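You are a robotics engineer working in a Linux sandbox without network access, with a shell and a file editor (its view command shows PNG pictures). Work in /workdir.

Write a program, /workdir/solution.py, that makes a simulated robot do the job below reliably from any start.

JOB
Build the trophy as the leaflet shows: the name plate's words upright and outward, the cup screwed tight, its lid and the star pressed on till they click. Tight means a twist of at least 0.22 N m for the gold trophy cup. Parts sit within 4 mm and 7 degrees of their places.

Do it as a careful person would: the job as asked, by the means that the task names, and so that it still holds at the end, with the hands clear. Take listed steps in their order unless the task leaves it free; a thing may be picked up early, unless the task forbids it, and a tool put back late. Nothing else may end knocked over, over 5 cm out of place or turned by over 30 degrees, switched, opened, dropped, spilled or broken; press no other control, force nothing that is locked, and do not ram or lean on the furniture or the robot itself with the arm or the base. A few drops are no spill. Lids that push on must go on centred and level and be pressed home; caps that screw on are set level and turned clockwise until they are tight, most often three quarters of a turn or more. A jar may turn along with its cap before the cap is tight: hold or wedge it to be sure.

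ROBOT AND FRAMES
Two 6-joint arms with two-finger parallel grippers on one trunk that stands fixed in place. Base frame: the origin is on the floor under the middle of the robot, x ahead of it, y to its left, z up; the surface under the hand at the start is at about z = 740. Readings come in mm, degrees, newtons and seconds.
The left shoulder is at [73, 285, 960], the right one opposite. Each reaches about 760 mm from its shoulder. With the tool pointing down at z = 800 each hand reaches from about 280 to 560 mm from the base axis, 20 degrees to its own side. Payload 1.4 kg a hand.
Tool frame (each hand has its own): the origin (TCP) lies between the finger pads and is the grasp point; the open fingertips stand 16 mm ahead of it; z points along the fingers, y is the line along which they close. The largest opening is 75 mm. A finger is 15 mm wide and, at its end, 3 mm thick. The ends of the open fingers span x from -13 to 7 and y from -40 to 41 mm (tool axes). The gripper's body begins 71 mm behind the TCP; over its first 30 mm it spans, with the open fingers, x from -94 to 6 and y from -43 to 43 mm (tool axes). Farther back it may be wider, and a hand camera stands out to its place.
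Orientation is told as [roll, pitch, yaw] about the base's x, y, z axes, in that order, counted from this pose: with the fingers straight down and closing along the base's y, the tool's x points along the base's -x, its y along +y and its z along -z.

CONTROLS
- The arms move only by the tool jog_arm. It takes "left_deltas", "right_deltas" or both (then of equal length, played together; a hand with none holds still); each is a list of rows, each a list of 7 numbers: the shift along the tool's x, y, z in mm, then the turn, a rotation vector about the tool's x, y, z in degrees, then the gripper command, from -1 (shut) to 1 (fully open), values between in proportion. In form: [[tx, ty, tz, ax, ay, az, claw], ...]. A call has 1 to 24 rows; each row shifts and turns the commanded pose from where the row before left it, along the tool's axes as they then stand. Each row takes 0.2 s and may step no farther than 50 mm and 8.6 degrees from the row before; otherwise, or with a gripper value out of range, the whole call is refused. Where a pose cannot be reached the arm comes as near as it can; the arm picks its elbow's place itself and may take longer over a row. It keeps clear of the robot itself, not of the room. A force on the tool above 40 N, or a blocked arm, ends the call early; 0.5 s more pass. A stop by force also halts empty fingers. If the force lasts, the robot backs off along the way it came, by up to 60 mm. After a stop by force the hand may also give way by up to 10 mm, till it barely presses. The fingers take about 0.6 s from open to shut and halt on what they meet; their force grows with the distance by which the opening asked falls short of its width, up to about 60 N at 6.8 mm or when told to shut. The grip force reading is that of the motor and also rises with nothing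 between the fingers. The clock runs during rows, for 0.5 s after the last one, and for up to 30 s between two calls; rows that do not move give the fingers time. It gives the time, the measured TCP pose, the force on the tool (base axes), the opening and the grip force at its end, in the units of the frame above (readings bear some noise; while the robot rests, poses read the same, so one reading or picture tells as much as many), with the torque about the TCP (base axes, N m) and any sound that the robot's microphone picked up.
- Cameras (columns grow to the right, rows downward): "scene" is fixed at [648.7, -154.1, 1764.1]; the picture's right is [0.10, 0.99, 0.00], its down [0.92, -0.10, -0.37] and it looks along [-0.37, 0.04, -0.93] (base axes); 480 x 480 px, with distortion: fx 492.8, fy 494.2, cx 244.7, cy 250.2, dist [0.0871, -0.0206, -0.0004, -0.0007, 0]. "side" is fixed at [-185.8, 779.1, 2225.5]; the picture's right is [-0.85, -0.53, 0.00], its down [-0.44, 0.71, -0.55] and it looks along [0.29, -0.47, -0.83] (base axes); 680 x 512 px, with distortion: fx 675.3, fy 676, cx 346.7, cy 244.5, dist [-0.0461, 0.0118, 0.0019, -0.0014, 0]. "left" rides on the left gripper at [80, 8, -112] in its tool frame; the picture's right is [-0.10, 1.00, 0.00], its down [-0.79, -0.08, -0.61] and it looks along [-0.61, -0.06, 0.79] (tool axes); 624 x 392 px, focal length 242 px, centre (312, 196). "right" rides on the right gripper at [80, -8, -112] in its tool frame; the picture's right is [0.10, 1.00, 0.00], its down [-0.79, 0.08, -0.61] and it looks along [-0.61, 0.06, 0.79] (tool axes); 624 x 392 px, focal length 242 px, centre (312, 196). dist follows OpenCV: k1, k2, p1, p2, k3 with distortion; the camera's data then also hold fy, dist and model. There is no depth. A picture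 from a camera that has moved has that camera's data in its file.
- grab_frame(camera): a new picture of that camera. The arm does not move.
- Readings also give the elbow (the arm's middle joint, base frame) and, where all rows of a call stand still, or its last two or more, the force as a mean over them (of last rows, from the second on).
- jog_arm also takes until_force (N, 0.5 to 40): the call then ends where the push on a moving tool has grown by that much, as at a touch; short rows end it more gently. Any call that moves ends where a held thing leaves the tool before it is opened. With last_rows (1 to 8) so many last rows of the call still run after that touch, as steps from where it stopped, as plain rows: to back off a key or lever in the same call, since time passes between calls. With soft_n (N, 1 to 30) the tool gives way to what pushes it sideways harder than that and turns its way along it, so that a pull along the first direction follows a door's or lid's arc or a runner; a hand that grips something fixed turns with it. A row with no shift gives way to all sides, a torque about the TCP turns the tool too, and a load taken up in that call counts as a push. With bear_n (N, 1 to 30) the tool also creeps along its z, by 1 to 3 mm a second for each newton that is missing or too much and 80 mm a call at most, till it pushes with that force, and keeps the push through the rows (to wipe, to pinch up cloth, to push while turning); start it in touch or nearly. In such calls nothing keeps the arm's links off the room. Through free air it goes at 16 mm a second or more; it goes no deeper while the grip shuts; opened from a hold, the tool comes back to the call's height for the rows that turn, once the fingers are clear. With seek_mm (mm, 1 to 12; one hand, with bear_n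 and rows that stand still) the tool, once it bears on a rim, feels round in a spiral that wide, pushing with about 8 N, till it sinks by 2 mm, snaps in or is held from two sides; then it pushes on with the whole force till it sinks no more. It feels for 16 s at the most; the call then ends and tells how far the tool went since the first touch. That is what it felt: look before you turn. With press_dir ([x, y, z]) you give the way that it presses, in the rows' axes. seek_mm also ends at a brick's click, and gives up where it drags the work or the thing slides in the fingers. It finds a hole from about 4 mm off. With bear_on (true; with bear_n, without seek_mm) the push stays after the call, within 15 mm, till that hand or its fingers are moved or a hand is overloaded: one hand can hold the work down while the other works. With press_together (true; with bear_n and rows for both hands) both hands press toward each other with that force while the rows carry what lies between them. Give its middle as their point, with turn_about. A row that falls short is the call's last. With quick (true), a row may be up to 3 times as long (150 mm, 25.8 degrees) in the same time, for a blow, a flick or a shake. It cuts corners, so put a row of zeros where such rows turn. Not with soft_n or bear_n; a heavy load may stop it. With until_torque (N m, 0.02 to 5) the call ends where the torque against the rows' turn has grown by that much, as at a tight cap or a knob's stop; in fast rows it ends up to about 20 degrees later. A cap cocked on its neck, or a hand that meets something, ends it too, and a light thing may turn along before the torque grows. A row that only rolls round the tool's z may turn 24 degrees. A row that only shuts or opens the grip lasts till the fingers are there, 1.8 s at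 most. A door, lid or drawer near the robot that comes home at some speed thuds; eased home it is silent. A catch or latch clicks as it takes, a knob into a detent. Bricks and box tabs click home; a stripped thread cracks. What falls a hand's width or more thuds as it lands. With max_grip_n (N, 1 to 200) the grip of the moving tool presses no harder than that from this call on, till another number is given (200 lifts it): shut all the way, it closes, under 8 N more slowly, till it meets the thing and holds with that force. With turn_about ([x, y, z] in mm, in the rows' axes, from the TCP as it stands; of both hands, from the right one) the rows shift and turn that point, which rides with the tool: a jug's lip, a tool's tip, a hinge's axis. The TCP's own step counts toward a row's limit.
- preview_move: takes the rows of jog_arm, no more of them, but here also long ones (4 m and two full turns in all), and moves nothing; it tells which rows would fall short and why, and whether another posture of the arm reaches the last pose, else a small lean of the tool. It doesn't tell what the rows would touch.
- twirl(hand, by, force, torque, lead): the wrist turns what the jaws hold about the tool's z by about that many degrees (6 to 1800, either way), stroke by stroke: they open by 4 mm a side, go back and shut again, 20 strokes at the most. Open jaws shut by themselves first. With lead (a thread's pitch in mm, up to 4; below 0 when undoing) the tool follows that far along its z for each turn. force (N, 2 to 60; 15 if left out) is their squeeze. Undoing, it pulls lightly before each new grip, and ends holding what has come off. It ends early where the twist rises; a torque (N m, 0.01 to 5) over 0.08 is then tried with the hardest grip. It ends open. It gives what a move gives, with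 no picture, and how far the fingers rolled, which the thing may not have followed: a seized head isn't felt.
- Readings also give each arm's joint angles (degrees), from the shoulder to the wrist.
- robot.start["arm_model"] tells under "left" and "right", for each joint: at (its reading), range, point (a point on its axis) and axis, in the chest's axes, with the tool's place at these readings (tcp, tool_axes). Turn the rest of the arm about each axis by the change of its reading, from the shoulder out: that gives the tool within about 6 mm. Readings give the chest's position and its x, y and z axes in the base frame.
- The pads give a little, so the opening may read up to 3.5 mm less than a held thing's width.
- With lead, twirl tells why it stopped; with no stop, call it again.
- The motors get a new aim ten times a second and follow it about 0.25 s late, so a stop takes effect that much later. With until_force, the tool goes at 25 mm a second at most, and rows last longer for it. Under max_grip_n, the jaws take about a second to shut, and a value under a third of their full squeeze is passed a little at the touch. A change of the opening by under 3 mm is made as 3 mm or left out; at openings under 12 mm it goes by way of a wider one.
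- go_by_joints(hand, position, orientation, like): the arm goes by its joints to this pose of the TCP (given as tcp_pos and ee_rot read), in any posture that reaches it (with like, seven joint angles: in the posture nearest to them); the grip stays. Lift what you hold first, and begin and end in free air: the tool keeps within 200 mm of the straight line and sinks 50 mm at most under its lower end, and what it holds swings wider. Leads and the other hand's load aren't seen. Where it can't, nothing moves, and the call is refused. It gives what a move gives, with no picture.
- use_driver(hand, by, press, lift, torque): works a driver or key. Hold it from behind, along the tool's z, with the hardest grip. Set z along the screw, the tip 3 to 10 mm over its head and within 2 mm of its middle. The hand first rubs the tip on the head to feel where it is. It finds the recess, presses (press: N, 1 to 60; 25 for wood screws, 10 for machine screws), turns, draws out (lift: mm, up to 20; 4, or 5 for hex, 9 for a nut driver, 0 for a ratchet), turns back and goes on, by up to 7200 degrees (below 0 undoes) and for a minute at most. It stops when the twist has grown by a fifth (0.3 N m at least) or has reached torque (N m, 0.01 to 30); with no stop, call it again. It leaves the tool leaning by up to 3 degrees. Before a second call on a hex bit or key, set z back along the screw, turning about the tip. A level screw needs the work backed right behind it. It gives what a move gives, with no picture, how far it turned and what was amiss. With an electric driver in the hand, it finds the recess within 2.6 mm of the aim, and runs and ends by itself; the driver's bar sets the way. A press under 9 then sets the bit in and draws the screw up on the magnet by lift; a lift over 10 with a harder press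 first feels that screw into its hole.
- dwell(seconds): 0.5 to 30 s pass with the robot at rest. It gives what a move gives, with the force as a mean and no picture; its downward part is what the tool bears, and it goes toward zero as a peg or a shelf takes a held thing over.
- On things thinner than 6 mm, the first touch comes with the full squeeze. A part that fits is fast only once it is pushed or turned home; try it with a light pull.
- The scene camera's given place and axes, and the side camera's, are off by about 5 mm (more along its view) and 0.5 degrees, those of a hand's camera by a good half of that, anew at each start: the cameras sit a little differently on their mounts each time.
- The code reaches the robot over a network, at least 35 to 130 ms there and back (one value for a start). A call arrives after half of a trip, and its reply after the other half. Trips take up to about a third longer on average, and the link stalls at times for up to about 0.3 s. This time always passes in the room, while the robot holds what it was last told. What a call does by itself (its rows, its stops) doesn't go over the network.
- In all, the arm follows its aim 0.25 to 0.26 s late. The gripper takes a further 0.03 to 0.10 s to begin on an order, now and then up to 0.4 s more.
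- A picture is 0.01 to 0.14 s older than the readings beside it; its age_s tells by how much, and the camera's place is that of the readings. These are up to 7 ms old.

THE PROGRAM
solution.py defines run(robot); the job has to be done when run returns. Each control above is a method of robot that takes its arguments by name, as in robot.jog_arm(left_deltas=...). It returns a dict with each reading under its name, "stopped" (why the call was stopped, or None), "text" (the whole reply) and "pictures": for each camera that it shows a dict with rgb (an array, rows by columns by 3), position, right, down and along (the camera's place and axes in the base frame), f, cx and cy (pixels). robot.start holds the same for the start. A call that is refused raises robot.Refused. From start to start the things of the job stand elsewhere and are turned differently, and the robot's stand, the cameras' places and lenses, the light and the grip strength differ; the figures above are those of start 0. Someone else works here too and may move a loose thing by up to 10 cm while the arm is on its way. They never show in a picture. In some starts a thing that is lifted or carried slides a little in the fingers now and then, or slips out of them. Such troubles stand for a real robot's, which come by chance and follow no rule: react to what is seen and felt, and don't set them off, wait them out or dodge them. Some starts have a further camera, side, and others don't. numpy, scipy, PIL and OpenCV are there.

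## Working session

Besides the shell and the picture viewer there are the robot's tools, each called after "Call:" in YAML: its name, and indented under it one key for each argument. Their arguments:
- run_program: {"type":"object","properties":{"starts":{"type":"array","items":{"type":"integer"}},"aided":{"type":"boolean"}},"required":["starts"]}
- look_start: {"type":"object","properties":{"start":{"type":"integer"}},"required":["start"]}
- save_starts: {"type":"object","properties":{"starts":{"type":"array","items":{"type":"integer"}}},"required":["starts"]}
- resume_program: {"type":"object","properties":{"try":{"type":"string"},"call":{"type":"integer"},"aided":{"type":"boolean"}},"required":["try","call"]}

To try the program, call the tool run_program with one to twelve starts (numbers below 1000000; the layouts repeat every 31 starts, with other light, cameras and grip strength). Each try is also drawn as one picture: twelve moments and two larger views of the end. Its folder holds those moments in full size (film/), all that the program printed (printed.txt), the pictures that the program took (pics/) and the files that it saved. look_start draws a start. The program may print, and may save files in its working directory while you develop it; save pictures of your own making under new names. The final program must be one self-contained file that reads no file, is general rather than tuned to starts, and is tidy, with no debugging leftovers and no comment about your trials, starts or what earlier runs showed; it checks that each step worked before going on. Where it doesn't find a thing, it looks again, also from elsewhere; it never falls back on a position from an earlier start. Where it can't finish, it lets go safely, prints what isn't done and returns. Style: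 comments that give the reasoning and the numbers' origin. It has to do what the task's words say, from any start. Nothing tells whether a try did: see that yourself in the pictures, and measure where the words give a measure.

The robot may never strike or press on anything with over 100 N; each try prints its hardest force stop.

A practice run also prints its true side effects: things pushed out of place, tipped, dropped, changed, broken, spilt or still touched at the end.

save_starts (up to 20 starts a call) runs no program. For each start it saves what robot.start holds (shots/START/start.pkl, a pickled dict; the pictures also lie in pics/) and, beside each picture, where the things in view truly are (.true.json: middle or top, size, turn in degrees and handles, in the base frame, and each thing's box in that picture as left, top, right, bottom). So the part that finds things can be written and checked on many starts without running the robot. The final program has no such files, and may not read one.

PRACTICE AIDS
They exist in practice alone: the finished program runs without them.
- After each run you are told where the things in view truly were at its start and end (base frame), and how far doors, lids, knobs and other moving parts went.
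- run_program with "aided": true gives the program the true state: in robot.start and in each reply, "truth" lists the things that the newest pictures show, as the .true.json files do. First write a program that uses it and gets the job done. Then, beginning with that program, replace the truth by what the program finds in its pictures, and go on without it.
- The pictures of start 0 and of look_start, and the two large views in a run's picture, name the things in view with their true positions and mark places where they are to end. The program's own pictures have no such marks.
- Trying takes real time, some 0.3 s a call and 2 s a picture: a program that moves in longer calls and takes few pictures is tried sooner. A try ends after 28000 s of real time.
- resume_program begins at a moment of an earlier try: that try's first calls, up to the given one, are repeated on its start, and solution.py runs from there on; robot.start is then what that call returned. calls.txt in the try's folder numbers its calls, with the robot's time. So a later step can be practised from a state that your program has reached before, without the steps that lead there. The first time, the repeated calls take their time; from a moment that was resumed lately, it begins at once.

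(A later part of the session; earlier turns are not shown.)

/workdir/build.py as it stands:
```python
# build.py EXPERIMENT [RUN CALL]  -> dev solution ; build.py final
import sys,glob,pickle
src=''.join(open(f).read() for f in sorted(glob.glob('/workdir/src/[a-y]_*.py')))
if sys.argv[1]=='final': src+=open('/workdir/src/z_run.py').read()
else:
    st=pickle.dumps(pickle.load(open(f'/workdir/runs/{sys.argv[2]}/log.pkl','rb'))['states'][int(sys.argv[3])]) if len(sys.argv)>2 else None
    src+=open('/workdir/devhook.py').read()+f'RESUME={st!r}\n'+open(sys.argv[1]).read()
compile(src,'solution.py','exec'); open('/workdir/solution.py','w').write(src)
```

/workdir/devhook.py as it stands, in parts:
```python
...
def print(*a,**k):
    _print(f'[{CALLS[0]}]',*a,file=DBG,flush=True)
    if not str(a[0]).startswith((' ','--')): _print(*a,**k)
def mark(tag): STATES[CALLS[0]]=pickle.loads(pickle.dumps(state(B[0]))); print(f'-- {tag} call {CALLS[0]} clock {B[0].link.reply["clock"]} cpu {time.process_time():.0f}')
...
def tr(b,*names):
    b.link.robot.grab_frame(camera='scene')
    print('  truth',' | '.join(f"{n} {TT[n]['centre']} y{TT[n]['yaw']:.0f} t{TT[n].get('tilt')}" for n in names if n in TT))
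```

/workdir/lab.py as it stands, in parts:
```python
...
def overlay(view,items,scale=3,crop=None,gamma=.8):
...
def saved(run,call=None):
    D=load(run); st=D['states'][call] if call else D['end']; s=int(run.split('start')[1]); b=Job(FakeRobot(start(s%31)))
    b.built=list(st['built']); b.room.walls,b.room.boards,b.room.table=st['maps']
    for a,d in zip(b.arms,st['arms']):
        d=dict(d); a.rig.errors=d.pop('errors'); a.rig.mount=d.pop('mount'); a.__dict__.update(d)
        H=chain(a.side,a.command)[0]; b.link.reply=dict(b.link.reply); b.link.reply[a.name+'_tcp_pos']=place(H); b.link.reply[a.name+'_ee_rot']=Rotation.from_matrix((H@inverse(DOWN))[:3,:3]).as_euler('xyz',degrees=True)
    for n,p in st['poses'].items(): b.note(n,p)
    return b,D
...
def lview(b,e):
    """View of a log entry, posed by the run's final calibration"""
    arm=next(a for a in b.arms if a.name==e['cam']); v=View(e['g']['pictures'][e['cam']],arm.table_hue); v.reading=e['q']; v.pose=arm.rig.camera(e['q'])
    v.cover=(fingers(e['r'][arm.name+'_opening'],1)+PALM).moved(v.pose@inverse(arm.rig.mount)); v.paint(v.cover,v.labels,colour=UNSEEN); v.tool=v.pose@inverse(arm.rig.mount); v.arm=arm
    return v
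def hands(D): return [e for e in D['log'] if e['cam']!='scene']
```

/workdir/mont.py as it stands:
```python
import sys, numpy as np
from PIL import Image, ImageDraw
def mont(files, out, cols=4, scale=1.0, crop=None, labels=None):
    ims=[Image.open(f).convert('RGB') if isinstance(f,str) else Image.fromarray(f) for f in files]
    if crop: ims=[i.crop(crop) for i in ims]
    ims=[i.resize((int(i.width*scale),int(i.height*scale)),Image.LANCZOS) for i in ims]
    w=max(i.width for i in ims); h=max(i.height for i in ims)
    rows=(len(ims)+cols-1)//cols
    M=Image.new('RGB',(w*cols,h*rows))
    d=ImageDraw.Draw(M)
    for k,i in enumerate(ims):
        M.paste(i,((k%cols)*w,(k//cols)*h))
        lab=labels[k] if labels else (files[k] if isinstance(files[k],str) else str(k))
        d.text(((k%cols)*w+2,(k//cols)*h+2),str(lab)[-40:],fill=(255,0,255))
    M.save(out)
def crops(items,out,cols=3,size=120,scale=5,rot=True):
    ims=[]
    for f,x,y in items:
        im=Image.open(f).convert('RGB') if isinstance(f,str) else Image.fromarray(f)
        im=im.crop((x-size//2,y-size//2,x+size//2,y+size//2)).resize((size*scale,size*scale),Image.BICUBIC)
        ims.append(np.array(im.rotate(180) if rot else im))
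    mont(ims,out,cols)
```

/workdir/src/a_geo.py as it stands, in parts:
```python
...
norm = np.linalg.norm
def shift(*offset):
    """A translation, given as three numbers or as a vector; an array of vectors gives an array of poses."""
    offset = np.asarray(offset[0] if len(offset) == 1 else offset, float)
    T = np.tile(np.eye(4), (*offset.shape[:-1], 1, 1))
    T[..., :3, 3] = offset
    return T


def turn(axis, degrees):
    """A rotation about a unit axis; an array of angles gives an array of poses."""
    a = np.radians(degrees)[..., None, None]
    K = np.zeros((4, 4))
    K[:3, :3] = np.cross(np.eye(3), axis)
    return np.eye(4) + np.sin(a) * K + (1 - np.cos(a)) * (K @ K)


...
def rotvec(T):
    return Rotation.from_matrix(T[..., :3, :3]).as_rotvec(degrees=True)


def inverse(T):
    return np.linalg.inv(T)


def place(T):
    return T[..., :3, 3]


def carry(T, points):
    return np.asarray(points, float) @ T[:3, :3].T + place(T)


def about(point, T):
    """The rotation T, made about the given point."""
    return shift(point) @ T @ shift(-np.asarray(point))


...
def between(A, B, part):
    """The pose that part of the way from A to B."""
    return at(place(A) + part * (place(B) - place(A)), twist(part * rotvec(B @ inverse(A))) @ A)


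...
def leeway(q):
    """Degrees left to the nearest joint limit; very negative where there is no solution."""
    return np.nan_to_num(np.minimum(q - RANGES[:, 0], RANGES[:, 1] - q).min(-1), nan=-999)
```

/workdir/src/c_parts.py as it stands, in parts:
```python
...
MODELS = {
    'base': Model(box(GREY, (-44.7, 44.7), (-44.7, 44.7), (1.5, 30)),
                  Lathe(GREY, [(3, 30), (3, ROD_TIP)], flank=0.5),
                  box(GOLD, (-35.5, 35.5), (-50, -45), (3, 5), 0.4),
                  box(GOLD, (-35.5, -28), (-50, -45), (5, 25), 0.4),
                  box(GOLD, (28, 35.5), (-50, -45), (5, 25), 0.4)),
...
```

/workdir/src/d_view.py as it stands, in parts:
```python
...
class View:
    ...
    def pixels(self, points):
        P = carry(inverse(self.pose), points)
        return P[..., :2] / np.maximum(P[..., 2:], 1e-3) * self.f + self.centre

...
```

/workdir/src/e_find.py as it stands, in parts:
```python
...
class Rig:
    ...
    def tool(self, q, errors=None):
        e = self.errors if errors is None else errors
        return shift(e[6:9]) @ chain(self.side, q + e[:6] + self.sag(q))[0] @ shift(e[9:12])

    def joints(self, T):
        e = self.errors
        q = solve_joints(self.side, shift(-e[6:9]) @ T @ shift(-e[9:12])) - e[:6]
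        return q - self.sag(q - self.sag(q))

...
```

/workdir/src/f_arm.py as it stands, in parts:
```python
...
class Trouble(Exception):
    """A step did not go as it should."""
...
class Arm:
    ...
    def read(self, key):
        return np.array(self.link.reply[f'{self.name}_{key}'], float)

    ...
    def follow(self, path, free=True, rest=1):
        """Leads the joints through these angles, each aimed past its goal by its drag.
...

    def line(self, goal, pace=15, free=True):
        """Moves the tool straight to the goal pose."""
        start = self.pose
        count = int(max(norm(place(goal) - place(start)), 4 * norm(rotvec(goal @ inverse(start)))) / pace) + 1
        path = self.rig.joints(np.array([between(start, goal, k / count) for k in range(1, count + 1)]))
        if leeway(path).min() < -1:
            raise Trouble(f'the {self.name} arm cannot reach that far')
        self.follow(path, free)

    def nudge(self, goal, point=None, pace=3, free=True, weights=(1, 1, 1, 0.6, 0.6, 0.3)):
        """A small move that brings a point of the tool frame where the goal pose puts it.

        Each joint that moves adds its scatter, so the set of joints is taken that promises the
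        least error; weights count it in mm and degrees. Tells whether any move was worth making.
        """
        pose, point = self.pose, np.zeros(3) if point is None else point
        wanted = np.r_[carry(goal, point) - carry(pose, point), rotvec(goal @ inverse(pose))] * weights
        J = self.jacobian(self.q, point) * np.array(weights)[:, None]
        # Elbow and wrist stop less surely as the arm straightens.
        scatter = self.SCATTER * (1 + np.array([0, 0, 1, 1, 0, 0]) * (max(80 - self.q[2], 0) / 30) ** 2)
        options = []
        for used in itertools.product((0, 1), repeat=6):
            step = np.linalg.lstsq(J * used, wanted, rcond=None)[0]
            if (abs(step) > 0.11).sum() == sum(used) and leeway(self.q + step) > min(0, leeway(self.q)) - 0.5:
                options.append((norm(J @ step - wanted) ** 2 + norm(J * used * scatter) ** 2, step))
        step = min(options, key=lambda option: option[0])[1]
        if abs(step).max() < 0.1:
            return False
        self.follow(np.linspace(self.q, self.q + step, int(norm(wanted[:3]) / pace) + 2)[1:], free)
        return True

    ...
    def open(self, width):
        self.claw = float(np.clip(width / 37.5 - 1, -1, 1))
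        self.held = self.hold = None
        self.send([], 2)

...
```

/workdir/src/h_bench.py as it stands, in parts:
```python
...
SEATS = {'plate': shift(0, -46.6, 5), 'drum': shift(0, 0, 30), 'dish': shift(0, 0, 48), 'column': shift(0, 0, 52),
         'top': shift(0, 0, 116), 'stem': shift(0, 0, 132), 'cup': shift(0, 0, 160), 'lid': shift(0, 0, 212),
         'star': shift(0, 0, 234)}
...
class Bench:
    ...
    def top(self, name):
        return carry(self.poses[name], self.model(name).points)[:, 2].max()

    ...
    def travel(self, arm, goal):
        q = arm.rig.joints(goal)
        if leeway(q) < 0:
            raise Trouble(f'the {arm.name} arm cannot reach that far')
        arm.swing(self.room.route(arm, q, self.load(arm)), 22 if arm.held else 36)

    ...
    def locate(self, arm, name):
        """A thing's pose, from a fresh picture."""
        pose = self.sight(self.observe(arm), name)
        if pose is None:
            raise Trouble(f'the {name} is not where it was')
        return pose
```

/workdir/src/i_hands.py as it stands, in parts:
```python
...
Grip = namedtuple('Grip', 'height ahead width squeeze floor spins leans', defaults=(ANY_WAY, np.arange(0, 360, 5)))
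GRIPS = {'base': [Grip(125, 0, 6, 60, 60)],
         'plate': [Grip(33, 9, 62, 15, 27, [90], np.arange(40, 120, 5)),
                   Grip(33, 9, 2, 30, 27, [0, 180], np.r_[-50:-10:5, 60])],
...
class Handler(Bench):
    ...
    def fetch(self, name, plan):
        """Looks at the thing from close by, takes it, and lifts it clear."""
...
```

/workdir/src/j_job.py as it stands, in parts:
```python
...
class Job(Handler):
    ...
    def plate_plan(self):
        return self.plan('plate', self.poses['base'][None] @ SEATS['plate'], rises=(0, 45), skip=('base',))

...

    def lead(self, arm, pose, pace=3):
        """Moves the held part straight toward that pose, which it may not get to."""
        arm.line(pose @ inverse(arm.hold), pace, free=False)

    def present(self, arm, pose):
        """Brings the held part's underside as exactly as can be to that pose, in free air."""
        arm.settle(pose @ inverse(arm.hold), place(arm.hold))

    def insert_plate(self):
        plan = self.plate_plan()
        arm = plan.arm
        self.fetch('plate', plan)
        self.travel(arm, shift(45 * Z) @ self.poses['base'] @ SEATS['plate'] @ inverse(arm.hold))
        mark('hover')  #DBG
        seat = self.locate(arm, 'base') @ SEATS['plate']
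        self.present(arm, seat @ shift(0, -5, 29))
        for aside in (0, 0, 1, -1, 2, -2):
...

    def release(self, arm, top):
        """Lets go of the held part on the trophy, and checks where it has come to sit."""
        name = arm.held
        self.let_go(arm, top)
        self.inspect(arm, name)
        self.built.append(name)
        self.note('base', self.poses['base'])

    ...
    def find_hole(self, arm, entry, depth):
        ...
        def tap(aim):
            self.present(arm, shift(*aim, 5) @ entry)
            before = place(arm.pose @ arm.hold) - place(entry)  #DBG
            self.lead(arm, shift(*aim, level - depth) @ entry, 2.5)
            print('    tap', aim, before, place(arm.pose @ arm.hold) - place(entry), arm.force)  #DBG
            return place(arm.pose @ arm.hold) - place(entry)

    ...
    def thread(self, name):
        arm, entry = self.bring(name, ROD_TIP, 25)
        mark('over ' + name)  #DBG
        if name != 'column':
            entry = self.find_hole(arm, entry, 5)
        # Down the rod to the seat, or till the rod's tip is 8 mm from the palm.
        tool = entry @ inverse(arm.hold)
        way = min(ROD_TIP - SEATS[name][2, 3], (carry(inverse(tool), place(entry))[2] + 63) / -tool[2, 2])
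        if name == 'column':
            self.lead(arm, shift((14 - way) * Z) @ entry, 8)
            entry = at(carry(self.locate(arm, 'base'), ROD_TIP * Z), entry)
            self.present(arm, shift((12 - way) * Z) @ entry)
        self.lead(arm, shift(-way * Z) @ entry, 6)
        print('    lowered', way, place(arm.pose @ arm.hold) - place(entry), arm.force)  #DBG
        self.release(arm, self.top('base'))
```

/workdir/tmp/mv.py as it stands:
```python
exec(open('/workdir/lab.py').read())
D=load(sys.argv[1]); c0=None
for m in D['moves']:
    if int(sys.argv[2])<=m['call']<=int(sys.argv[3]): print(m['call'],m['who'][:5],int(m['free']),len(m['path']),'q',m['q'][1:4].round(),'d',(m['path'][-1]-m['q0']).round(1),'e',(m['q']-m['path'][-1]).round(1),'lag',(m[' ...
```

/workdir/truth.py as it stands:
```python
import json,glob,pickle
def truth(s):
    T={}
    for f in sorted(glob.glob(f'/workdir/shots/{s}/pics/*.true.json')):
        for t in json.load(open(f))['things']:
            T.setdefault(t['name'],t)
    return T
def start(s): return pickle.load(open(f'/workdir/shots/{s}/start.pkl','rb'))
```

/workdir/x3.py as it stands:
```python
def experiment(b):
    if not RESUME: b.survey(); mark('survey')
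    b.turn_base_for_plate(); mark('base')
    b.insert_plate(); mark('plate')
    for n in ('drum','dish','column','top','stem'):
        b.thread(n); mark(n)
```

View /workdir/tmp/m.png

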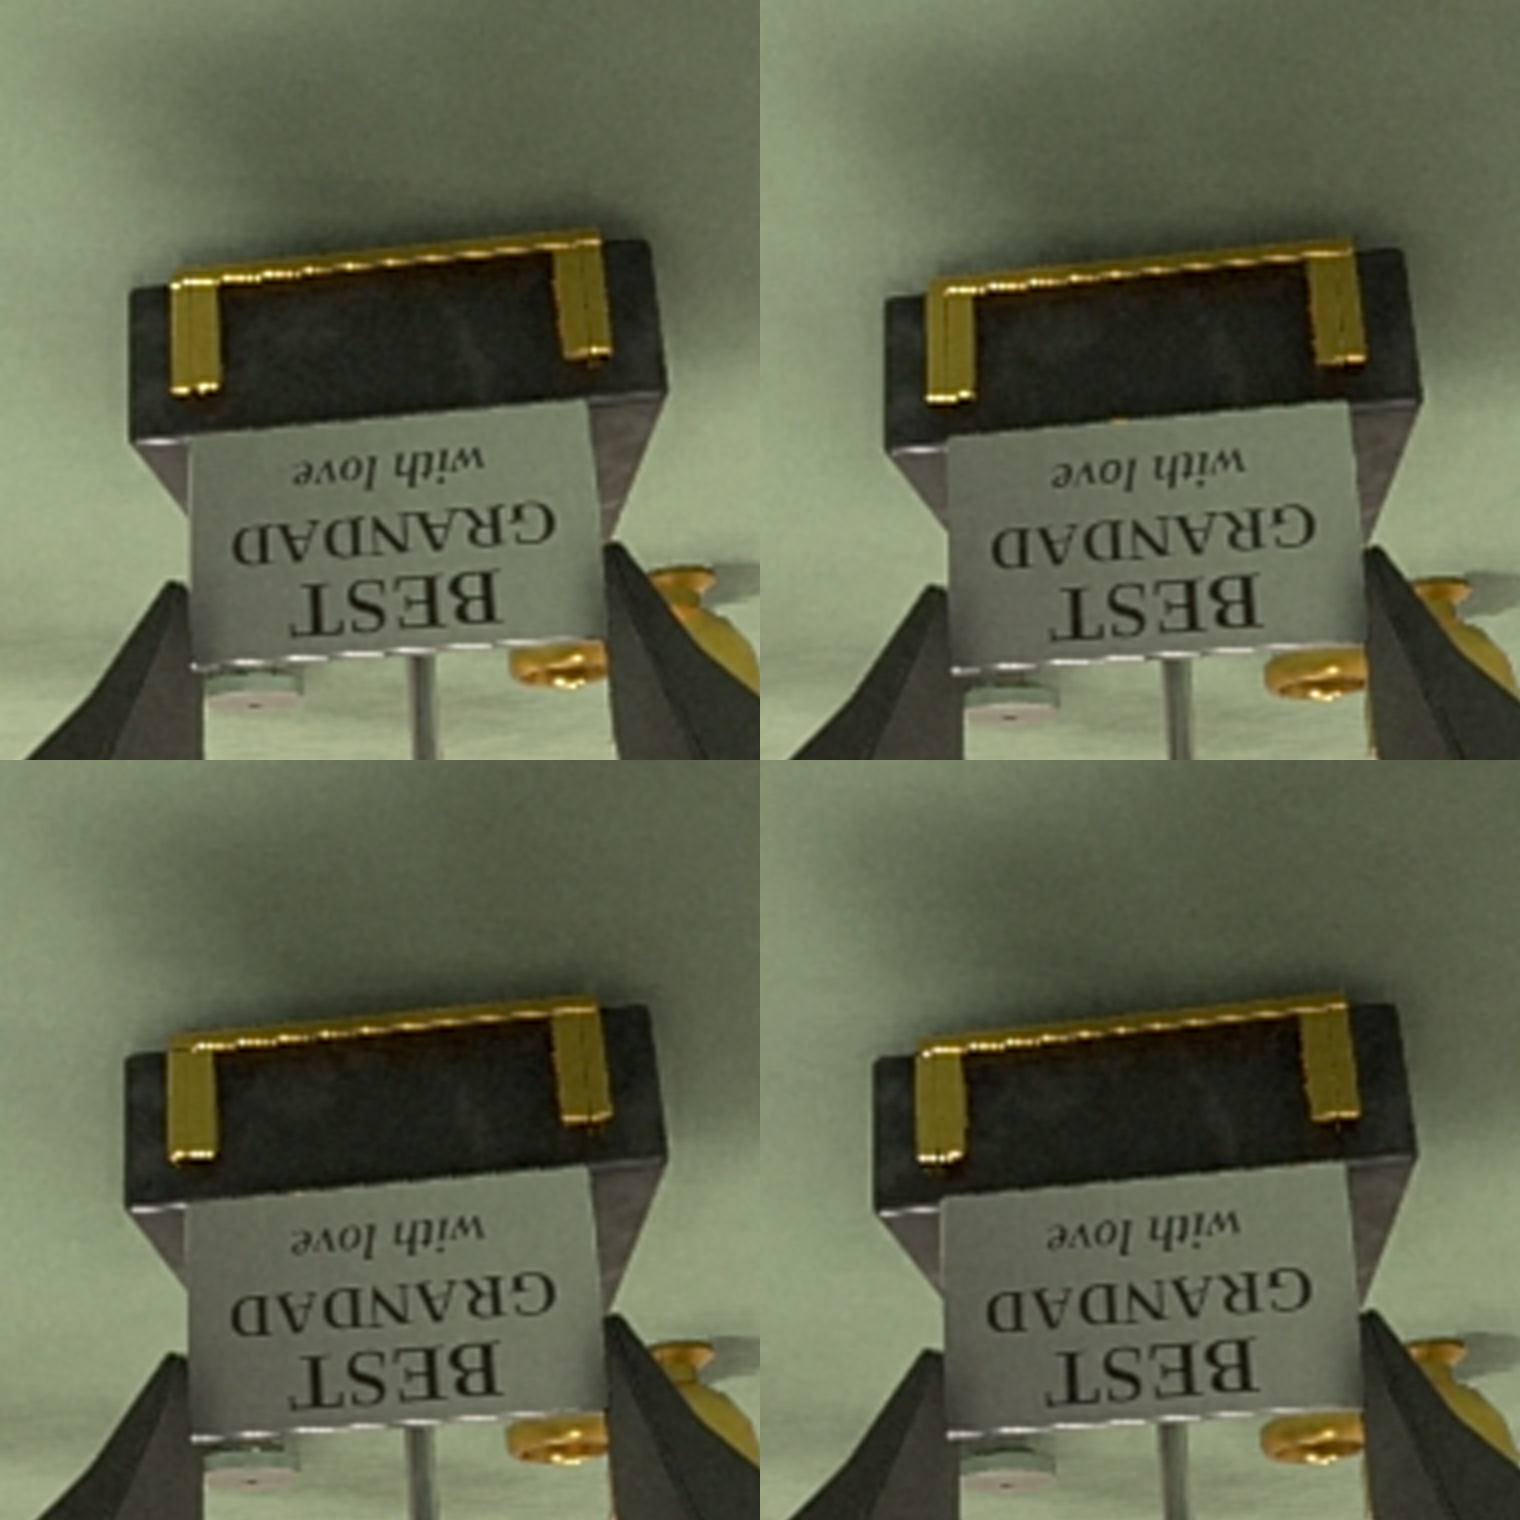

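```bash
cd /workdir; python - <<'E'
s=open('src/f_arm.py').read()
a=s.index('    def line(self'); b=s.index('    def nudge(self')
s=s[:a]+'''    def line(self, *goals, pace=15, free=True):
        """Moves the tool straight to a goal pose; of several, at once to the first and then on through the rest."""
        corners, poses = goals if len(goals) > 1 else [self.pose, *goals], []
        for a, b in zip(corners, corners[1:]):
            count = int(max(norm(place(b) - place(a)), 2 * norm(rotvec(b @ inverse(a)))) / pace) + 1
            poses += [between(a, b, k / count) for k in range(1, count + 1)]
        path = self.rig.joints(np.array([*goals[:-1][:1], *poses]))
        if leeway(path).min() < -1:
            raise Trouble(f'the {self.name} arm cannot reach that far')
        self.follow(path, free)

'''+s[b:]
open('src/f_arm.py','w').write(s)
s=open('src/j_job.py').read()
a=s.index('    def lead(self'); b=s.index('    def present(self')
s=s[:a]+'''    def lead(self, arm, *poses, pace=2):
        """Leads the held part through these poses; where it can't follow, it presses with 0.5 N a mm."""
        arm.line(*(pose @ inverse(arm.hold) for pose in poses), pace=pace, free=False)

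'''+s[b:]
a=s.index('    def insert_plate(self'); b=s.index('    def release(self')
s=s[:a]+'''    def slot_plate(self, arm, seat, side):
        """Feeds the plate into its slot, first the lower corner on that side. Tells whether it went in.

        The slot has well under a mm of play, but its back is the block's face, which stands from
        18 mm (the rails' tops) to 25 mm over the seat: each corner in turn is leant on that.
        """
        corner = np.array([31.0 * side, 1, 0])

        def pose(out, back, up, dip, lead):
            return seat @ shift(side * out, back, up) @ about(corner, turn(Z, side * lead) @ turn(Y, side * dip) @ turn(X, 1.5))

        def reached():
            return (carry(inverse(seat) @ arm.pose @ arm.hold, corner) - corner) * [side, 1, 1]

        self.present(arm, pose(-1, -4, 21.5, 6, 2))
        print('    before', reached())  #DBG
        self.lead(arm, pose(-1, 2.5, 21.5, 6, 2))
        face = reached()[1]
        print('    leant', reached(), arm.force)  #DBG
        self.lead(arm, pose(-1, face + 1.5, 21, 6, 2), pose(-1, face + 1.5, 13.5, 6, 2))
        print('    corner', reached(), arm.force); tr(self, 'plate', 'base')  #DBG
        self.lead(arm, pose(0, face + 1, 14.5, 6, 2), pose(2, face + 0.5, 14.5, 6, -2), pose(1.5, face + 0.5, 8, 2, -1.5))
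        print('    both', reached(), arm.force); tr(self, 'plate', 'base')  #DBG
        if place(inverse(seat) @ arm.pose @ arm.hold)[2] > 13.5:
            self.lead(arm, pose(0, face, 28, 2, 0), pace=4)
            return False
        self.lead(arm, seat @ shift(*reached()[:2] * [side, 1], 0), pace=3)
        print('    home', reached(), arm.force); tr(self, 'plate', 'base')  #DBG
        return True

    def insert_plate(self):
        plan = self.plate_plan()
        arm = plan.arm
        self.fetch('plate', plan)
        self.travel(arm, shift(45 * Z) @ self.poses['base'] @ SEATS['plate'] @ inverse(arm.hold))
        mark('hover')  #DBG
        for side in (1, -1) * 3:
            self.present(arm, self.locate(arm, 'base') @ SEATS['plate'] @ shift(0, -5, 30))
            if self.slot_plate(arm, self.locate(arm, 'base') @ SEATS['plate'], side):
                return self.release(arm, self.top('base'))
        raise Trouble('the plate does not go into its holder')

'''+s[b:]
s=s.replace("@ entry, 2.5)","@ entry, pace=2.5)").replace("@ entry, 8)","@ entry, pace=8)").replace("@ entry, 6)","@ entry, pace=6)")
open('src/j_job.py','w').write(s)
s=open('src/c_parts.py').read().replace("(5, 25), 0.4","(5, 23), 0.4"); open('src/c_parts.py','w').write(s)
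s=open('src/i_hands.py').read().replace("Grip(33, 9, 62, 15,","Grip(33, 9, 62, 25,"); open('src/i_hands.py','w').write(s)
E
python build.py x3.py
```

```text
(no output)
```

Call:
run_program:
  starts: [3,4,8]
  aided: true

```text
start 3: the program ran to its end; ended at 166 s after 79 calls; force stops 0; side effects: none; picture: runs/036_start3/film.png
truly, at the start (base frame, mm): trophy base middle [511.0, 77.0, 824.0], turned 71.0 degrees; silver name plate middle [656.0, 66.0, 763.0], turned -67.0 degrees; white marble drum middle [535.0, -41.0, 749.0], turned 146.0 degrees; gold column dish middle [569.0, -242.0, 746.0], turned -12.0 degrees; blue column middle [426.0, 220.0, 775.0], turned 158.0 degrees; silver column top middle [546.0, -432.0, 748.0], turned -72.0 degrees; gold cup stem middle [417.0, 288.0, 754.0], turned 175.0 degrees; gold trophy cup middle [409.0, -118.0, 769.0], turned 80.0 degrees; gold cup lid middle [653.0, -246.0, 755.0], turned 17.0 degrees; red star middle [501.0, 229.0, 746.0], turned -135.0 degrees
truly, at the end (base frame, mm): trophy base middle [408.0, -403.0, 824.0], turned 33.0 degrees; silver name plate middle [656.0, 66.0, 763.0], turned -67.0 degrees; white marble drum middle [535.0, -41.0, 749.0], turned 146.0 degrees; gold column dish middle [569.0, -242.0, 746.0], turned -12.0 degrees; blue column middle [426.0, 220.0, 775.0], turned 158.0 degrees; silver column top middle [546.0, -432.0, 748.0], turned -72.0 degrees; gold cup stem middle [417.0, 288.0, 754.0], turned 175.0 degrees; gold trophy cup middle [409.0, -118.0, 769.0], turned 80.0 degrees; gold cup lid middle [653.0, -246.0, 755.0], turned 17.0 degrees; red star middle [501.0, 229.0, 746.0], turned -135.0 degrees
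experiment>turn_base_for_plate>move>fetch>locate Trouble('the base is not where it was')

start 4: the program ran to its end; ended at 281 s after 172 calls; force stops 0; side effects: tr plate is still touched; picture: runs/036_start4/film.png
truly, at the start (base frame, mm): trophy base middle [280.0, -112.0, 824.0], turned -68.0 degrees; silver name plate middle [452.0, 154.0, 763.0], turned -88.0 degrees; white marble drum middle [384.0, 172.0, 749.0], turned 93.0 degrees; gold column dish middle [462.0, -328.0, 746.0], turned -117.0 degrees; blue column middle [265.0, 433.0, 775.0], turned 2.0 degrees; silver column top middle [451.0, -88.0, 748.0], turned 149.0 degrees; gold cup stem middle [216.0, 178.0, 754.0], turned -50.0 degrees; gold trophy cup middle [401.0, -167.0, 769.0], turned -88.0 degrees; gold cup lid middle [330.0, 5.0, 755.0], turned 27.0 degrees; red star middle [468.0, 3.0, 746.0], turned 60.0 degrees; parts stand middle [454.0, 129.0, 747.0], turned -88.0 degrees; leaflet middle [646.0, -21.0, 873.0], turned -88.0 degrees
truly, at the end (base frame, mm): trophy base middle [367.0, 322.0, 824.0], turned 1.0 degrees; silver name plate middle [364.0, 277.0, 793.0], turned 0.0 degrees; white marble drum middle [384.0, 172.0, 749.0], turned 93.0 degrees; gold column dish middle [462.0, -328.0, 746.0], turned -117.0 degrees; blue column middle [265.0, 433.0, 775.0], turned 2.0 degrees; silver column top middle [451.0, -88.0, 748.0], turned 149.0 degrees; gold cup stem middle [216.0, 178.0, 754.0], turned -50.0 degrees; gold trophy cup middle [401.0, -167.0, 769.0], turned -88.0 degrees; gold cup lid middle [330.0, 5.0, 755.0], turned 27.0 degrees; red star middle [468.0, 3.0, 746.0], turned 60.0 degrees; parts stand middle [455.0, 129.0, 747.0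], turned -88.0 degrees; leaflet middle [646.0, -21.0, 873.0], turned -88.0 degrees
experiment>insert_plate Trouble('the plate does not go into its holder')

start 8: the program ran to its end; ended at 514 s after 310 calls; force stops 0; side effects: none; picture: runs/036_start8/film.png
truly, at the start (base frame, mm): trophy base middle [316.0, -122.0, 824.0], turned 13.0 degrees; silver name plate middle [580.0, 2.0, 763.0], turned -71.0 degrees; white marble drum middle [336.0, 79.0, 749.0], turned 4.0 degrees; gold column dish middle [489.0, -349.0, 746.0], turned -119.0 degrees; blue column middle [456.0, 321.0, 775.0], turned 109.0 degrees; silver column top middle [361.0, -422.0, 748.0], turned -136.0 degrees; gold cup stem middle [448.0, -67.0, 754.0], turned 97.0 degrees; gold trophy cup middle [464.0, -247.0, 769.0], turned 40.0 degrees; gold cup lid middle [614.0, -383.0, 755.0], turned -8.0 degrees; red star middle [567.0, -265.0, 746.0], turned -158.0 degrees; parts stand middle [589.0, -21.0, 747.0], turned -71.0 degrees
truly, at the end (base frame, mm): trophy base middle [310.0, -156.0, 824.0], turned -150.0 degrees; silver name plate middle [288.0, -118.0, 764.0], turned -150.0 degrees; white marble drum middle [312.0, -159.0, 779.0], turned -25.0 degrees; gold column dish middle [311.0, -159.0, 794.0], turned -88.0 degrees; blue column middle [311.0, -158.0, 827.0], turned 48.0 degrees; silver column top middle [312.0, -159.0, 864.0], turned -91.0 degrees; gold cup stem middle [311.0, -159.0, 886.0], turned 97.0 degrees; gold trophy cup middle [464.0, -247.0, 769.0], turned 40.0 degrees; gold cup lid middle [614.0, -383.0, 755.0], turned -8.0 degrees; red star middle [567.0, -265.0, 746.0], turned -158.0 degrees; parts stand middle [587.0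, -20.0, 747.0], turned -70.0 degrees
```

```bash
cd /workdir; grep -v "call [0-9]* \[" runs/036_start8/dbg.txt | cut -c1-150 | sed 's/  */ /g'; grep "call [0-9]* \[" runs/036_start8/dbg.txt | cut -c1-200 | head; echo; grep -v "call [0-9]* \[" runs/036_start4/dbg.txt | cut -c1-150 | sed 's/  */ /g' | head -48; echo; tail -22 runs/036_start3/dbg.txt | cut -c1-150 | head -12
```

```text
[55] -- survey call 55 clock 103.5 cpu 41
[55] move base right 1.6 [ 300. -160. 740.] -149.99999999999997 5.00000000000001
[59] sight base 0.71 0.76 [ 2.58 4.86 -0.28] [-0.11 0.09 0.16]
[64] shut base 5.0 [-1.87 -0.82 -0.08] [-0.43 0.4 -0.34]
[66] hold base 0.55 0.63 [ 0.47 -4.45 2.24] [1.27 0.08 0.24] 5.0
[70] hold base 0.49 0.62 [-0.06 -0.84 -0.12] [ 0.17 -0.31 0.55] 5.0
[77] sight base 0.78 0.81 [-0.97 3.28 1.23] [-0.01 0.01 0.2 ]
[77] -- base call 77 clock 171.2 cpu 42
[82] sight plate 0.85 0.82 [-1.7 -3.23 -3.58] [-0.1 0.01 -0.49]
[87] shut plate 61.2 [ 0.31 0.2 -1.24] [-0.1 -0.12 0.12]
[89] hold plate 0.73 0.67 [-0.51 -0.92 -0.66] [ 0.02 0.12 -0.19] 61.2
[91] -- hover call 91 clock 200.2 cpu 43
[92] hold plate 0.78 0.35 [-0.45 -0.11 0.37] [-0.14 -0.24 0.26] 61.2
[92] sight base 0.74 0.78 [1.51 0.15 0.23] [-0.04 0.18 0.67]
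[96] hold plate 0.79 0.27 [ 0.06 0.12 -0.09] [-0.21 -0.16 0.26] 61.2
[96] sight base 0.71 0.76 [-0.04 0.5 0.57] [-0.05 0.15 -0.09]
[97] before [-1.08 -4.3 21.32]
[98] leant [-0.79 -0.31 20.62] [-0.6 1.2 0.1]
[99] corner [-1.24 -0. 13.49] [-1.4 0.7 1.1]
[100] truth plate [287.0, -117.0, 780.0] y-147 t7 | base [310.0, -156.0, 824.0] y-150 t0
[101] both [ 0.01 -0.41 6.35] [-0.4 -0.2 1.5]
[102] truth plate [287.0, -118.0, 771.0] y-151 t3 | base [310.0, -156.0, 824.0] y-150 t0
[103] home [ 0.43 -0.19 1.18] [-0.9 1.9 1. ]
[104] truth plate [288.0, -118.0, 764.0] y-149 t1 | base [310.0, -156.0, 824.0] y-150 t0
[107] sight base 0.83 0.73 [ 0.19 -0.26 0.02] [-0.09 0.14 -0.09]
[107] inspect plate 0.85 0.4 [0.06 0.22 0.53]
[108] truth plate [288.0, -118.0, 764.0] y-149 t0 | base [310.0, -156.0, 824.0] y-150 t0
[108] -- plate call 108 clock 216.7 cpu 44
[108] bring drum left 0.7 20.0
[111] sight drum 0.79 0.87 [-2.9 -0.09 1.4 ] [-0.04 -0. -0. ]
[116] shut drum 55.1 [ 2.66 -1.9 1.25] [-0.26 -0.25 0.07]
[118] hold drum 0.69 0.83 [-0.39 -1.06 0.05] [ 0.11 -0.09 -0.04] 55.1
[121] hold drum 0.69 0.82 [ 0.41 -0.19 -0.34] [ 0.24 0.32 -0.09] 55.1
[121] sight base 0.85 0.9 [ 0.76 -1.52 1.38] [-0.12 0.26 -0.2 ]
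[125] hold drum 0.67 0.81 [-0.17 -0.06 0.18] [ 0.08 -0.1 -0.03] 55.1
[125] sight base 0.82 0.88 [ 0.3 -0.02 1.53] [-0.11 0.26 -0.03]
[125] -- over drum call 125 clock 242.0 cpu 45
[129] tap [4.37 2.43] [4.83 1.04 1.01] [5.8 0.12 0.19] [ 1.2 -2.5 3.6]
[133] tap [0. 0.] [-0.33 1.79 0.74] [ 0.46 0.18 -5.78] [-0.5 2.5 -1.8]
[134] lowered 86.6203919303255 [ -1.06 0.48 -88.75] [ 0.4 -0.9 -0.8]
[137] sight base 0.86 0.81 [-0.53 0.25 0.84] [-0.17 0.25 0.19]
[137] inspect drum 0.92 0.83 [-0.42 -0.31 1.99]
[138] truth drum [312.0, -158.0, 779.0] y-26 t0 | base [310.0, -156.0, 824.0] y-150 t0
[138] -- drum call 138 clock 260.2 cpu 45
[138] move dish right 0.0 [ 320. -600. 740.] -45.000000000000014 1.9224347177221702e-20
[143] sight dish 0.73 0.83 [-0.92 0.02 1.51] [ 0.01 0.03 -0. ]
[147] shut dish 53.0 [-1.63 0.9 -1.86] [ 0.09 0.14 -0.05]
[149] hold dish 0.74 0.84 [ 0.22 -3.09 -0.49] [ 0.04 1.49 -0. ] 53.0
[152] hold dish 0.77 0.86 [ 0.39 -0.03 -0.3 ] [-0.16 0.45 0. ] 53.0
[158] sight dish 0.7 0.81 [-1.45 0.53 3.8 ] [-0.01 0.01 0. ]
[158] bring dish right 0.0 0.0
[161] sight dish 0.73 0.83 [-0.42 0.88 3.28] [ 0. 0.01 -0. ]
[166] shut dish 53.0 [-0.07 1.55 -1.73] [ 0.32 0.21 -0.12]
[168] hold dish 0.76 0.85 [-0.57 -2.99 -0.92] [ 0.05 1.13 -0. ] 53.0
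[171] hold dish 0.67 0.8 [ 0.26 -0.22 -0.1 ] [ 0.25 -0.34 -0. ] 53.0
[171] sight base 0.79 0.74 [ 1.36 -0.43 1.99] [0.06 0.17 0.07]
[176] hold dish 0.67 0.8 [-0.38 0.13 0.34] [ 0.21 -0.23 -0. ] 53.0
[176] sight base 0.77 0.72 [-0.26 0.15 2.36] [ 0.08 0.13 -0.08]
[176] -- over dish call 176 clock 321.6 cpu 48
[180] tap [-2.53 4.31] [-2.58 3.4 4.71] [-1.98 3.97 0.45] [1.7 0.2 0.8]
[183] tap [0. 0.] [-0.06 -0.23 5.71] [ 0.65 -0.16 -3.39] [-0.1 0.8 0.3]
[184] lowered 76.18369836093954 [ 0.33 0.19 -74.58] [0.4 0.5 0.7]
[187] sight base 0.76 0.62 [-0.16 0.13 1.41] [ 0.08 0.2 -0.24]
[187] inspect dish 0.84 0.83 [0.44 0.47 2.66]
[188] truth dish [311.0, -159.0, 794.0] y-89 t0 | base [310.0, -156.0, 824.0] y-150 t0
[188] -- dish call 188 clock 338.2 cpu 49
[188] move column left 0.0 [280. 40. 740.] -45.000000000000014 4.071153398404493e-20
[192] sight column 0.81 0.8 [-2.42 -3.62 1.16] [0.11 0.05 0. ]
[197] shut column 38.3 [ 0.74 0.45 -0.07] [-0.07 -0.24 0.12]
[199] hold column 0.73 0.8 [ 0.65 -0.79 0.45] [-0.07 0.76 0. ] 38.3
[202] hold column 0.76 0.82 [-0.17 0.02 0.6 ] [-0.02 0.42 0. ] 38.3
[208] sight column 0.7 0.77 [ 1.43 -0.6 2.69] [ 0.05 -0.01 0. ]
[208] bring column left 1.0 25.0
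[211] sight column 0.7 0.77 [0.07 1.23 1.69] [-0.06 -0.01 -0. ]
[216] shut column 38.2 [ 0.75 -2.31 1.37] [-0.46 0.08 0.03]
[218] hold column 0.7 0.79 [ 0.29 -1.27 -0.44] [ 0.16 0.83 -0.08] 38.2
[221] hold column 0.73 0.79 [ 0.02 -0.48 -0.12] [ 0.25 -0.05 -0.12] 38.2
[221] sight base 0.66 0.69 [-0.09 0.06 0.23] [-0.06 0.19 -0.58]
[225] hold column 0.72 0.8 [-0. -0.08 0.08] [ 0.05 0.03 -0.03] 38.2
[225] sight base 0.66 0.71 [-0.2 0.88 0.42] [0. 0.23 0.55]
[225] -- over column call 225 clock 396.2 cpu 52
[227] hold column 0.71 0.78 [ 0.35 0.09 -0.28] [-0.02 0.18 0.01] 38.2
[227] sight base 0.66 0.75 [0.03 0.59 0.22] [-0.02 0.28 0.43]
[231] lowered 117.0 [ 2.81 -7.49 -108.3 ] [-1.1 -0.6 8.5]
[234] sight base 0.7 0.69 [-0.74 -0.63 0.62] [-0.05 0.09 -0.13]
[234] inspect column 0.51 0.52 [ 0.27 -0.05 -3.08]
[235] truth column [308.0, -155.0, 833.0] y53 t16 | base [310.0, -156.0, 824.0] y-150 t0
[235] -- column call 235 clock 409.0 cpu 52
[235] move top right 0.0 [ 440. -420. 740.] 0.0 2.5437545111581755e-21
[240] sight top 0.89 0.91 [-2.36 1.04 3.22] [-0.01 -0.02 -0. ]
[245] shut top 47.0 [-2.51 0.58 -0.88] [0.15 0.15 0.27]
[247] hold top 0.79 0.84 [-1.18 -2.83 1.11] [-0.07 -0.61 -0. ] 47.0
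[249] hold top 0.85 0.87 [ 0.34 -0.37 -0.5 ] [0.06 0.11 0. ] 46.9
[255] sight top 0.91 0.91 [-0.29 -0.05 3.75] [-0.01 -0.01 -0. ]
[255] bring top right 0.0 0.0
[258] sight top 0.91 0.92 [ 0.76 -0.65 3.24] [-0.01 -0.01 -0. ]
[263] shut top 46.9 [-1.15 0.83 -0.94] [ 0.12 0.36 -0.28]
[265] hold top 0.82 0.86 [-0.24 -2.96 1.29] [-0.08 -0.53 -0. ] 46.9
[268] hold top 0.79 0.83 [ 0.04 -0.39 -0.09] [-0.06 0.32 -0. ] 46.9
[268] sight base 0.61 0.57 [ 1.32 -1.68 1.45] [ 0.04 0.04 -0.21]
[272] hold top 0.82 0.84 [ 0.03 -0.03 -0.06] [-0.03 0.03 -0. ] 46.9
[272] sight base 0.59 0.57 [1.25 1.15 1.26] [ 0.04 0.08 -0.04]
[272] -- over top call 272 clock 463.0 cpu 56
[274] tap [-2.46 4.35] [-2.56 4.19 5.94] [-2.16 4.43 0.87] [1.4 1.9 9.6]
[277] tap [0. 0.] [0.35 0.15 5.17] [-0.35 -0.71 -3.11] [-0.7 0.2 0.9]
[278] lowered 53.0 [ 1.09 0.59 -40.08] [0.9 0.8 9.6]
[281] sight base 0.75 0.63 [-1.62 -0.54 1.86] [ 0.21 0.19 -0.19]
[281] inspect top 0.86 0.85 [-0.33 0.85 2.28]
[282] truth top [312.0, -159.0, 864.0] y-91 t0 | base [310.0, -156.0, 824.0] y-150 t0
[282] -- top call 282 clock 476.7 cpu 56
[282] bring stem right 0.0 5.000000000000001
[285] sight stem 0.82 0.88 [1.69 0.73 1.54] [0.02 0.02 0. ]
[290] shut stem 21.4 [-1.04 -0.07 -0.77] [-0.07 -0.05 0.07]
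[292] hold stem 0.63 0.77 [ 0.13 -2.52 0.27] [-0.09 0.76 0.01] 21.4
[294] hold stem 0.76 0.84 [ 0.09 -0.55 -0.11] [-0.07 -0.04 0.01] 21.4
[294] sight base 0.75 0.68 [ 0.75 -0.08 2.87] [0.22 0.35 0.08]
[299] hold stem 0.79 0.85 [ 0. -0.05 0.04] [-0.03 0.06 0. ] 21.4
[299] sight base 0.76 0.68 [0.08 0.43 2.59] [0.28 0.36 0.2 ]
[299] -- over stem call 299 clock 499.9 cpu 58
[303] tap [-2.49 4.34] [-2.98 3.97 5.12] [-2.72 3.68 -1.08] [2. 1.1 0.6]
[305] tap [0. 0.] [0.02 0.09 5.07] [ 0.15 -0.55 -6.16] [0.1 0.6 0.7]
[306] lowered 37.0 [ -0.01 0.2 -36.92] [-0.4 0.1 2.5]
[309] sight base 0.77 0.6 [ 0.15 -0.42 2.6 ] [0.15 0.34 0.09]
[309] inspect stem 0.74 0.78 [ 0.11 0.32 -0.41]
[310] truth stem [311.0, -159.0, 886.0] y97 t0 | base [310.0, -156.0, 824.0] y-150 t0
[310] -- stem call 310 clock 513.6 cpu 58

[55] -- survey call 55 clock 101.0 cpu 44
[55] move base left 0.2 [360. 320. 740.] 0.0 10.000000000000002
[58] sight base 0.79 0.78 [ 1.58 -0.66 0.72] [ 0.01 0.15 -0.05]
[63] shut base 5.2 [-1.51 -0.72 -0.2 ] [-0.15 0.15 -0.17]
[65] hold base 0.5 0.56 [-0.05 4.38 1.04] [-0.56 0.53 0.54] 5.2
[69] hold base 0.52 0.58 [1.85 1.27 1.05] [-0.51 1.04 -0.68] 5.2
[76] sight base 0.83 0.8 [-0.29 -1.51 -1.69] [0.1 0.19 0.56]
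[76] -- base call 76 clock 167.1 cpu 45
[80] sight plate 0.69 0.7 [ 0.24 -1.66 0.76] [ 0.03 -0.21 -0.39]
[85] shut plate 1.7 [-0.15 3.03 -3.19] [ 0.35 0.27 -0.11]
[87] hold plate 0.69 0.6 [-0.88 2.55 0.49] [-0.45 -0.19 0.72] 1.7
[88] -- hover call 88 clock 189.1 cpu 46
[89] hold plate 0.81 0.6 [-0.18 -0.51 0.24] [ 1.02 -0.04 0.19] 1.7
[89] sight base 0.73 0.75 [-0.01 -0.24 1.29] [ 0.29 0.32 -0.05]
[92] hold plate 0.95 0.72 [-0.32 -0.38 0.09] [ 0.84 -0.01 0.04] 1.7
[92] sight base 0.73 0.76 [0.14 0.56 0.63] [0.37 0.46 0.03]
[95] before [-1.22 -4.07 21.21]
[96] leant [-1.98 -0.61 21.53] [-1.7 -1.4 0.6]
[97] corner [-2.6 -0.17 13.85] [-1. -1.3 1.1]
[98] truth plate [367.0, 276.0, 781.0] y3 t7 | base [368.0, 321.0, 824.0] y1 t0
[99] both [ 0.22 -1.8 15.6 ] [ 3.2 -0.2 2.9]
[100] truth plate [368.0, 276.0, 781.0] y0 t4 | base [368.0, 321.0, 824.0] y1 t0
[102] hold plate 0.94 0.57 [-0.68 -0.12 0.01] [ 0.42 0.04 -0.06] 1.7
[102] sight base 0.72 0.73 [ 0.39 -0.66 2.31] [ 0.21 0.5 -0.02]
[106] hold plate 0.96 0.69 [-0.03 -0.01 0.1 ] [ 0.18 0.03 -0.12] 1.7
[106] sight base 0.72 0.75 [-0.19 0.05 1.43] [ 0.2 0.55 -0.13]
[109] before [ 0.02 -3.55 21.28]
[110] leant [ 0.66 -0.26 20.88] [ 1.4 -0.6 -0.8]
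[111] corner [-1.42 0.41 16.66] [1. 0.2 2.8]
[112] truth plate [365.0, 276.0, 785.0] y-1 t6 | base [367.0, 321.0, 825.0] y1 t0
[113] both [-1.3 -0.96 15.94] [-0.8 -0.7 2.2]
[114] truth plate [367.0, 276.0, 783.0] y2 t3 | base [367.0, 321.0, 825.0] y1 t0
[116] hold plate 0.98 0.56 [0.19 0.08 0.11] [-0.05 0. -0.05] 1.7
[116] sight base 0.69 0.7 [-0.55 -0.29 2.28] [0.2 0.39 0.26]
[120] hold plate 0.97 0.7 [-0.15 -0.01 0.03] [ 0.04 0.03 -0.04] 1.7
[120] sight base 0.7 0.73 [-0.1 0.12 1.65] [0.23 0.45 0.12]
[124] before [ 0.2 -4.6 22.84]
[125] leant [-2.28 0.31 20.65] [ 1.4 -0.7 -0.8]
[126] corner [-0.39 0.44 15.7 ] [ 0.5 -1. -0.2]
[127] truth plate [368.0, 276.0, 784.0] y3 t7 | base [367.0, 321.0, 824.0] y1 t0
[128] both [ 1.01 -0.49 14.03] [3. 0.1 2. ]
[129] truth plate [367.0, 277.0, 781.0] y0 t5 | base [367.0, 322.0, 824.0] y1 t0
[131] hold plate 0.95 0.55 [-0.95 0.01 -0.14] [ 0.06 0.03 -0.03] 1.7
[131] sight base 0.71 0.71 [0.3 0.65 2.27] [ 0.23 0.57 -0.3 ]
[135] hold plate 0.95 0.69 [ 0.07 -0.02 0.07] [ 0.08 0.04 -0.09] 1.7
[135] sight base 0.73 0.75 [-0.05 -0.59 1.43] [0.17 0.54 0. ]
[139] before [-1.45 -4.37 22.22]
[140] leant [-0.96 0.3 21.04] [-1.8 -2.2 -1.1]

[75]   move base right 2.2 [ 420. -320.  740.] -149.99999999999997 5.000000000000008
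[79]     sight base 0.05 0.05 [ 7.54 12.89  0.04] [ 0.   -0.    3.07]
[79]  Traceback (most recent call last):
  File "solution.py", line 1650, in run
    experiment(b)
    ~~~~~~~~~~^^^
  File "solution.py", line 1660, in experiment
    b.turn_base_for_plate(); mark('base')
    ~~~~~~~~~~~~~~~~~~~~~^^
  File "solution.py", line 1462, in turn_base_for_plate
    self.move('base', site @ turn(Z, ANY_WAY), 30 * (ANY_WAY > 0))
    ~~~~~~~~~^^^^^^^^^^^^^^^^^^^^^^^^^^^^^^^^^^^^^^^^^^^^^^^^^^^^^
```

```bash
cd /workdir; export OMP_NUM_THREADS=1 OPENBLAS_NUM_THREADS=1; cat > tmp/t1.py <<'E'
exec(open('/workdir/lab.py').read())
b,D=saved('036_start4'); es=[e for e in hands(D) if e['call'] in (92,106)]; ims=[]
for e in es:
    v=lview(b,e); c=v.pixels(carry(e['poses']['base'],[0,-46,35])); ims.append(overlay(v,[(MODELS['plate'],v.tool@e['hold'])],5,(c[0],c[1],75)))
b,D=saved('036_start8'); es=[e for e in hands(D) if e['call'] in (227,234)]
for e in es:
    v=lview(b,e); c=v.pixels(carry(e['poses']['base'],[0,0,80])); ims.append(overlay(v,[(MODELS['column'],v.tool@e['hold'])] if e['held'] else [],3,(c[0],c[1],125)))
cv2.imwrite('tmp/m.png',np.vstack([np.hstack(ims[:2]),np.hstack(ims[2:])])[...,::-1])
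E
python tmp/t1.py; python tmp/mv.py 036_start8 225 232;  python tmp/mv.py 036_start4 93 114
```

```text
226 line 0 15 q [42. 73. 34.] d [ -0.1  -1.4  28.8 -28.1  -0.1  -0.2] e [ 0.1  0.2 -0.3  0.3  0.1 -0.1] lag [ 0.4  1.1 -1.1] [-0.1 -0.3  0. ]
228 nudge 1 1 q [42. 73. 34.] d [ 0.   0.2  0.   0.   0.  -0.3] e [ 0.   0.1 -0.1  0.3  0.   0.1] lag [ 0.4  0.4 -0.6] [-0.7  0.4 -0.2]
229 nudge 1 1 q [42. 73. 34.] d [ 0.   0.   0.  -0.3  0.  -0.4] e [ 0.  -0.  -0.1 -0.1  0.   0.2] lag [-0.4  0.4 -0.8] [ 0.3 -0.8  0.6]
230 nudge 1 1 q [42. 73. 34.] d [ 0.   0.   0.   0.2  0.  -0.2] e [ 0.  -0.  -0.2  0.4  0.  -0.3] lag [-0.4  0.5 -0.3] [-0.2  0.8  0.8]
231 line 0 3 q [42. 75. 31.] d [-0.2  0.2  3.  -3.9 -0.1  0.9] e [-0.  -0.2 -1.2  0.1 -0.4 -0.2] lag [ 0.7  2.  -1. ] [ 2.4 -6.1  8.6]
93 line 1 1 q [53. 78. 76.] d [ 0.3  7.9 -9.3  7.9  0.9  2.2] e [ 0.  -0.1  0.3 -0.3  0.   0.1] lag [ 0.8 -0.9  0.9] [-0.4 -0.2 -0.5]
94 nudge 1 1 q [53. 78. 76.] d [ 0.   0.   0.   0.   0.  -0.2] e [ 0.  -0.1  0.2 -0.1  0.  -0.2] lag [ 0.1 -0.3  0.4] [-0.2  0.2  0. ]
95 nudge 1 1 q [53. 78. 76.] d [0.  0.  0.  0.  0.  0.2] e [ 0.   0.  -0.1  0.   0.  -0.1] lag [-0.1 -0.1  0.2] [0.2 0.  0.1]
96 line 0 4 q [53. 78. 76.] d [-0.9  0.1 -0.2  0.3  0.4 -0.7] e [ 0.4 -0.1  0.2 -0.  -0.3  0. ] lag [ 0.8 -0.7  0.7] [-0.9 -2.8  0.1]
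97 line 0 5 q [54. 78. 75.] d [-0.2  1.   0.1 -1.2  0.2  0.1] e [ 0.1 -0.   0.1  0.2 -0.2  0.3] lag [ 0.7  0.2 -0.5] [-1.3 -1.2  0.5]
99 line 0 10 q [50. 83. 70.] d [ 0.8 -3.2  5.6 -6.7  1.6 -2.5] e [ 0.2 -0.6 -0.7  1.7 -0.3  0.5] lag [-0.2  1.  -2. ] [-0.8 -2.   7.9]
101 line 0 4 q [48. 84. 71.] d [-0.3 -1.9  0.2  1.2 -0.3  0.7] e [ 0.   0.1  0.6  0.1 -0.   0. ] lag [-0.9 -0.3  0.6] [-3.8  0.2 -1.1]
103 nudge 1 3 q [48. 84. 71.] d [ 0.  -1.   0.  -0.4 -1.3  0. ] e [0.  0.6 0.  0.1 0.2 0. ] lag [-1.3 -0.2 -0.4] [-2.1  0.9 -2.7]
104 nudge 1 2 q [47. 84. 71.] d [ 0.  -0.6  0.  -0.2 -0.3 -0.2] e [ 0.   0.1  0.  -0.2 -0.1 -0.1] lag [-1.  -0.2 -0.1] [ 0.2 -0.2 -1. ]
105 nudge 1 1 q [47. 84. 71.] d [ 0.   0.   0.   0.   0.  -0.4] e [ 0.  -0.   0.1 -0.1  0.   0.1] lag [-0.2 -0.3  0.3] [-0.2 -0.  -0.2]
107 line 1 2 q [40. 95. 60.] d [  1.8  -7.3  10.8 -10.9   2.7   0.2] e [ 0.1  0.3 -0.2  0.3 -0.1  0.2] lag [-1.2  0.5 -0.6] [-0.6 -0.7 -0.3]
108 nudge 1 1 q [40. 95. 60.] d [ 0.   0.   0.   0.   0.  -1.1] e [ 0.  -0.   0.  -0.   0.  -0.1] lag [-0.2 -0.2  0.2] [-0.2  0.1 -0. ]
109 nudge 1 1 q [40. 95. 60.] d [ 0.   0.   0.  -0.2  0.   0. ] e [0.  0.  0.  0.2 0.  0. ] lag [-0.3 -0.1 -0.5] [-0.6  0.1  0.3]
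110 line 0 4 q [40. 95. 60.] d [-1.  -0.4  0.4 -0.4  0.3  0. ] e [ 0.3  0.2  0.   0.1 -0.3  0.1] lag [-1.1  0.3 -0.4] [-1.4 -2.6 -0.7]
111 line 0 5 q [40. 95. 59.] d [-0.2  0.8  0.4 -1.5  0.3  0. ] e [-0.1 -0.5 -0.1  0.4 -0.3  0. ] lag [ 1.   0.4 -0.7] [ 0.3 -0.6  3.3]
113 line 0 11 q [44. 90. 63.] d [-1.   5.2 -4.6  3.6 -0.8  2.2] e [ 0.1 -1.2 -0.4  0.9 -0.3 -0.4] lag [ 1.6 -0.1 -0.2] [ 2.4 -1.   8.3]
```

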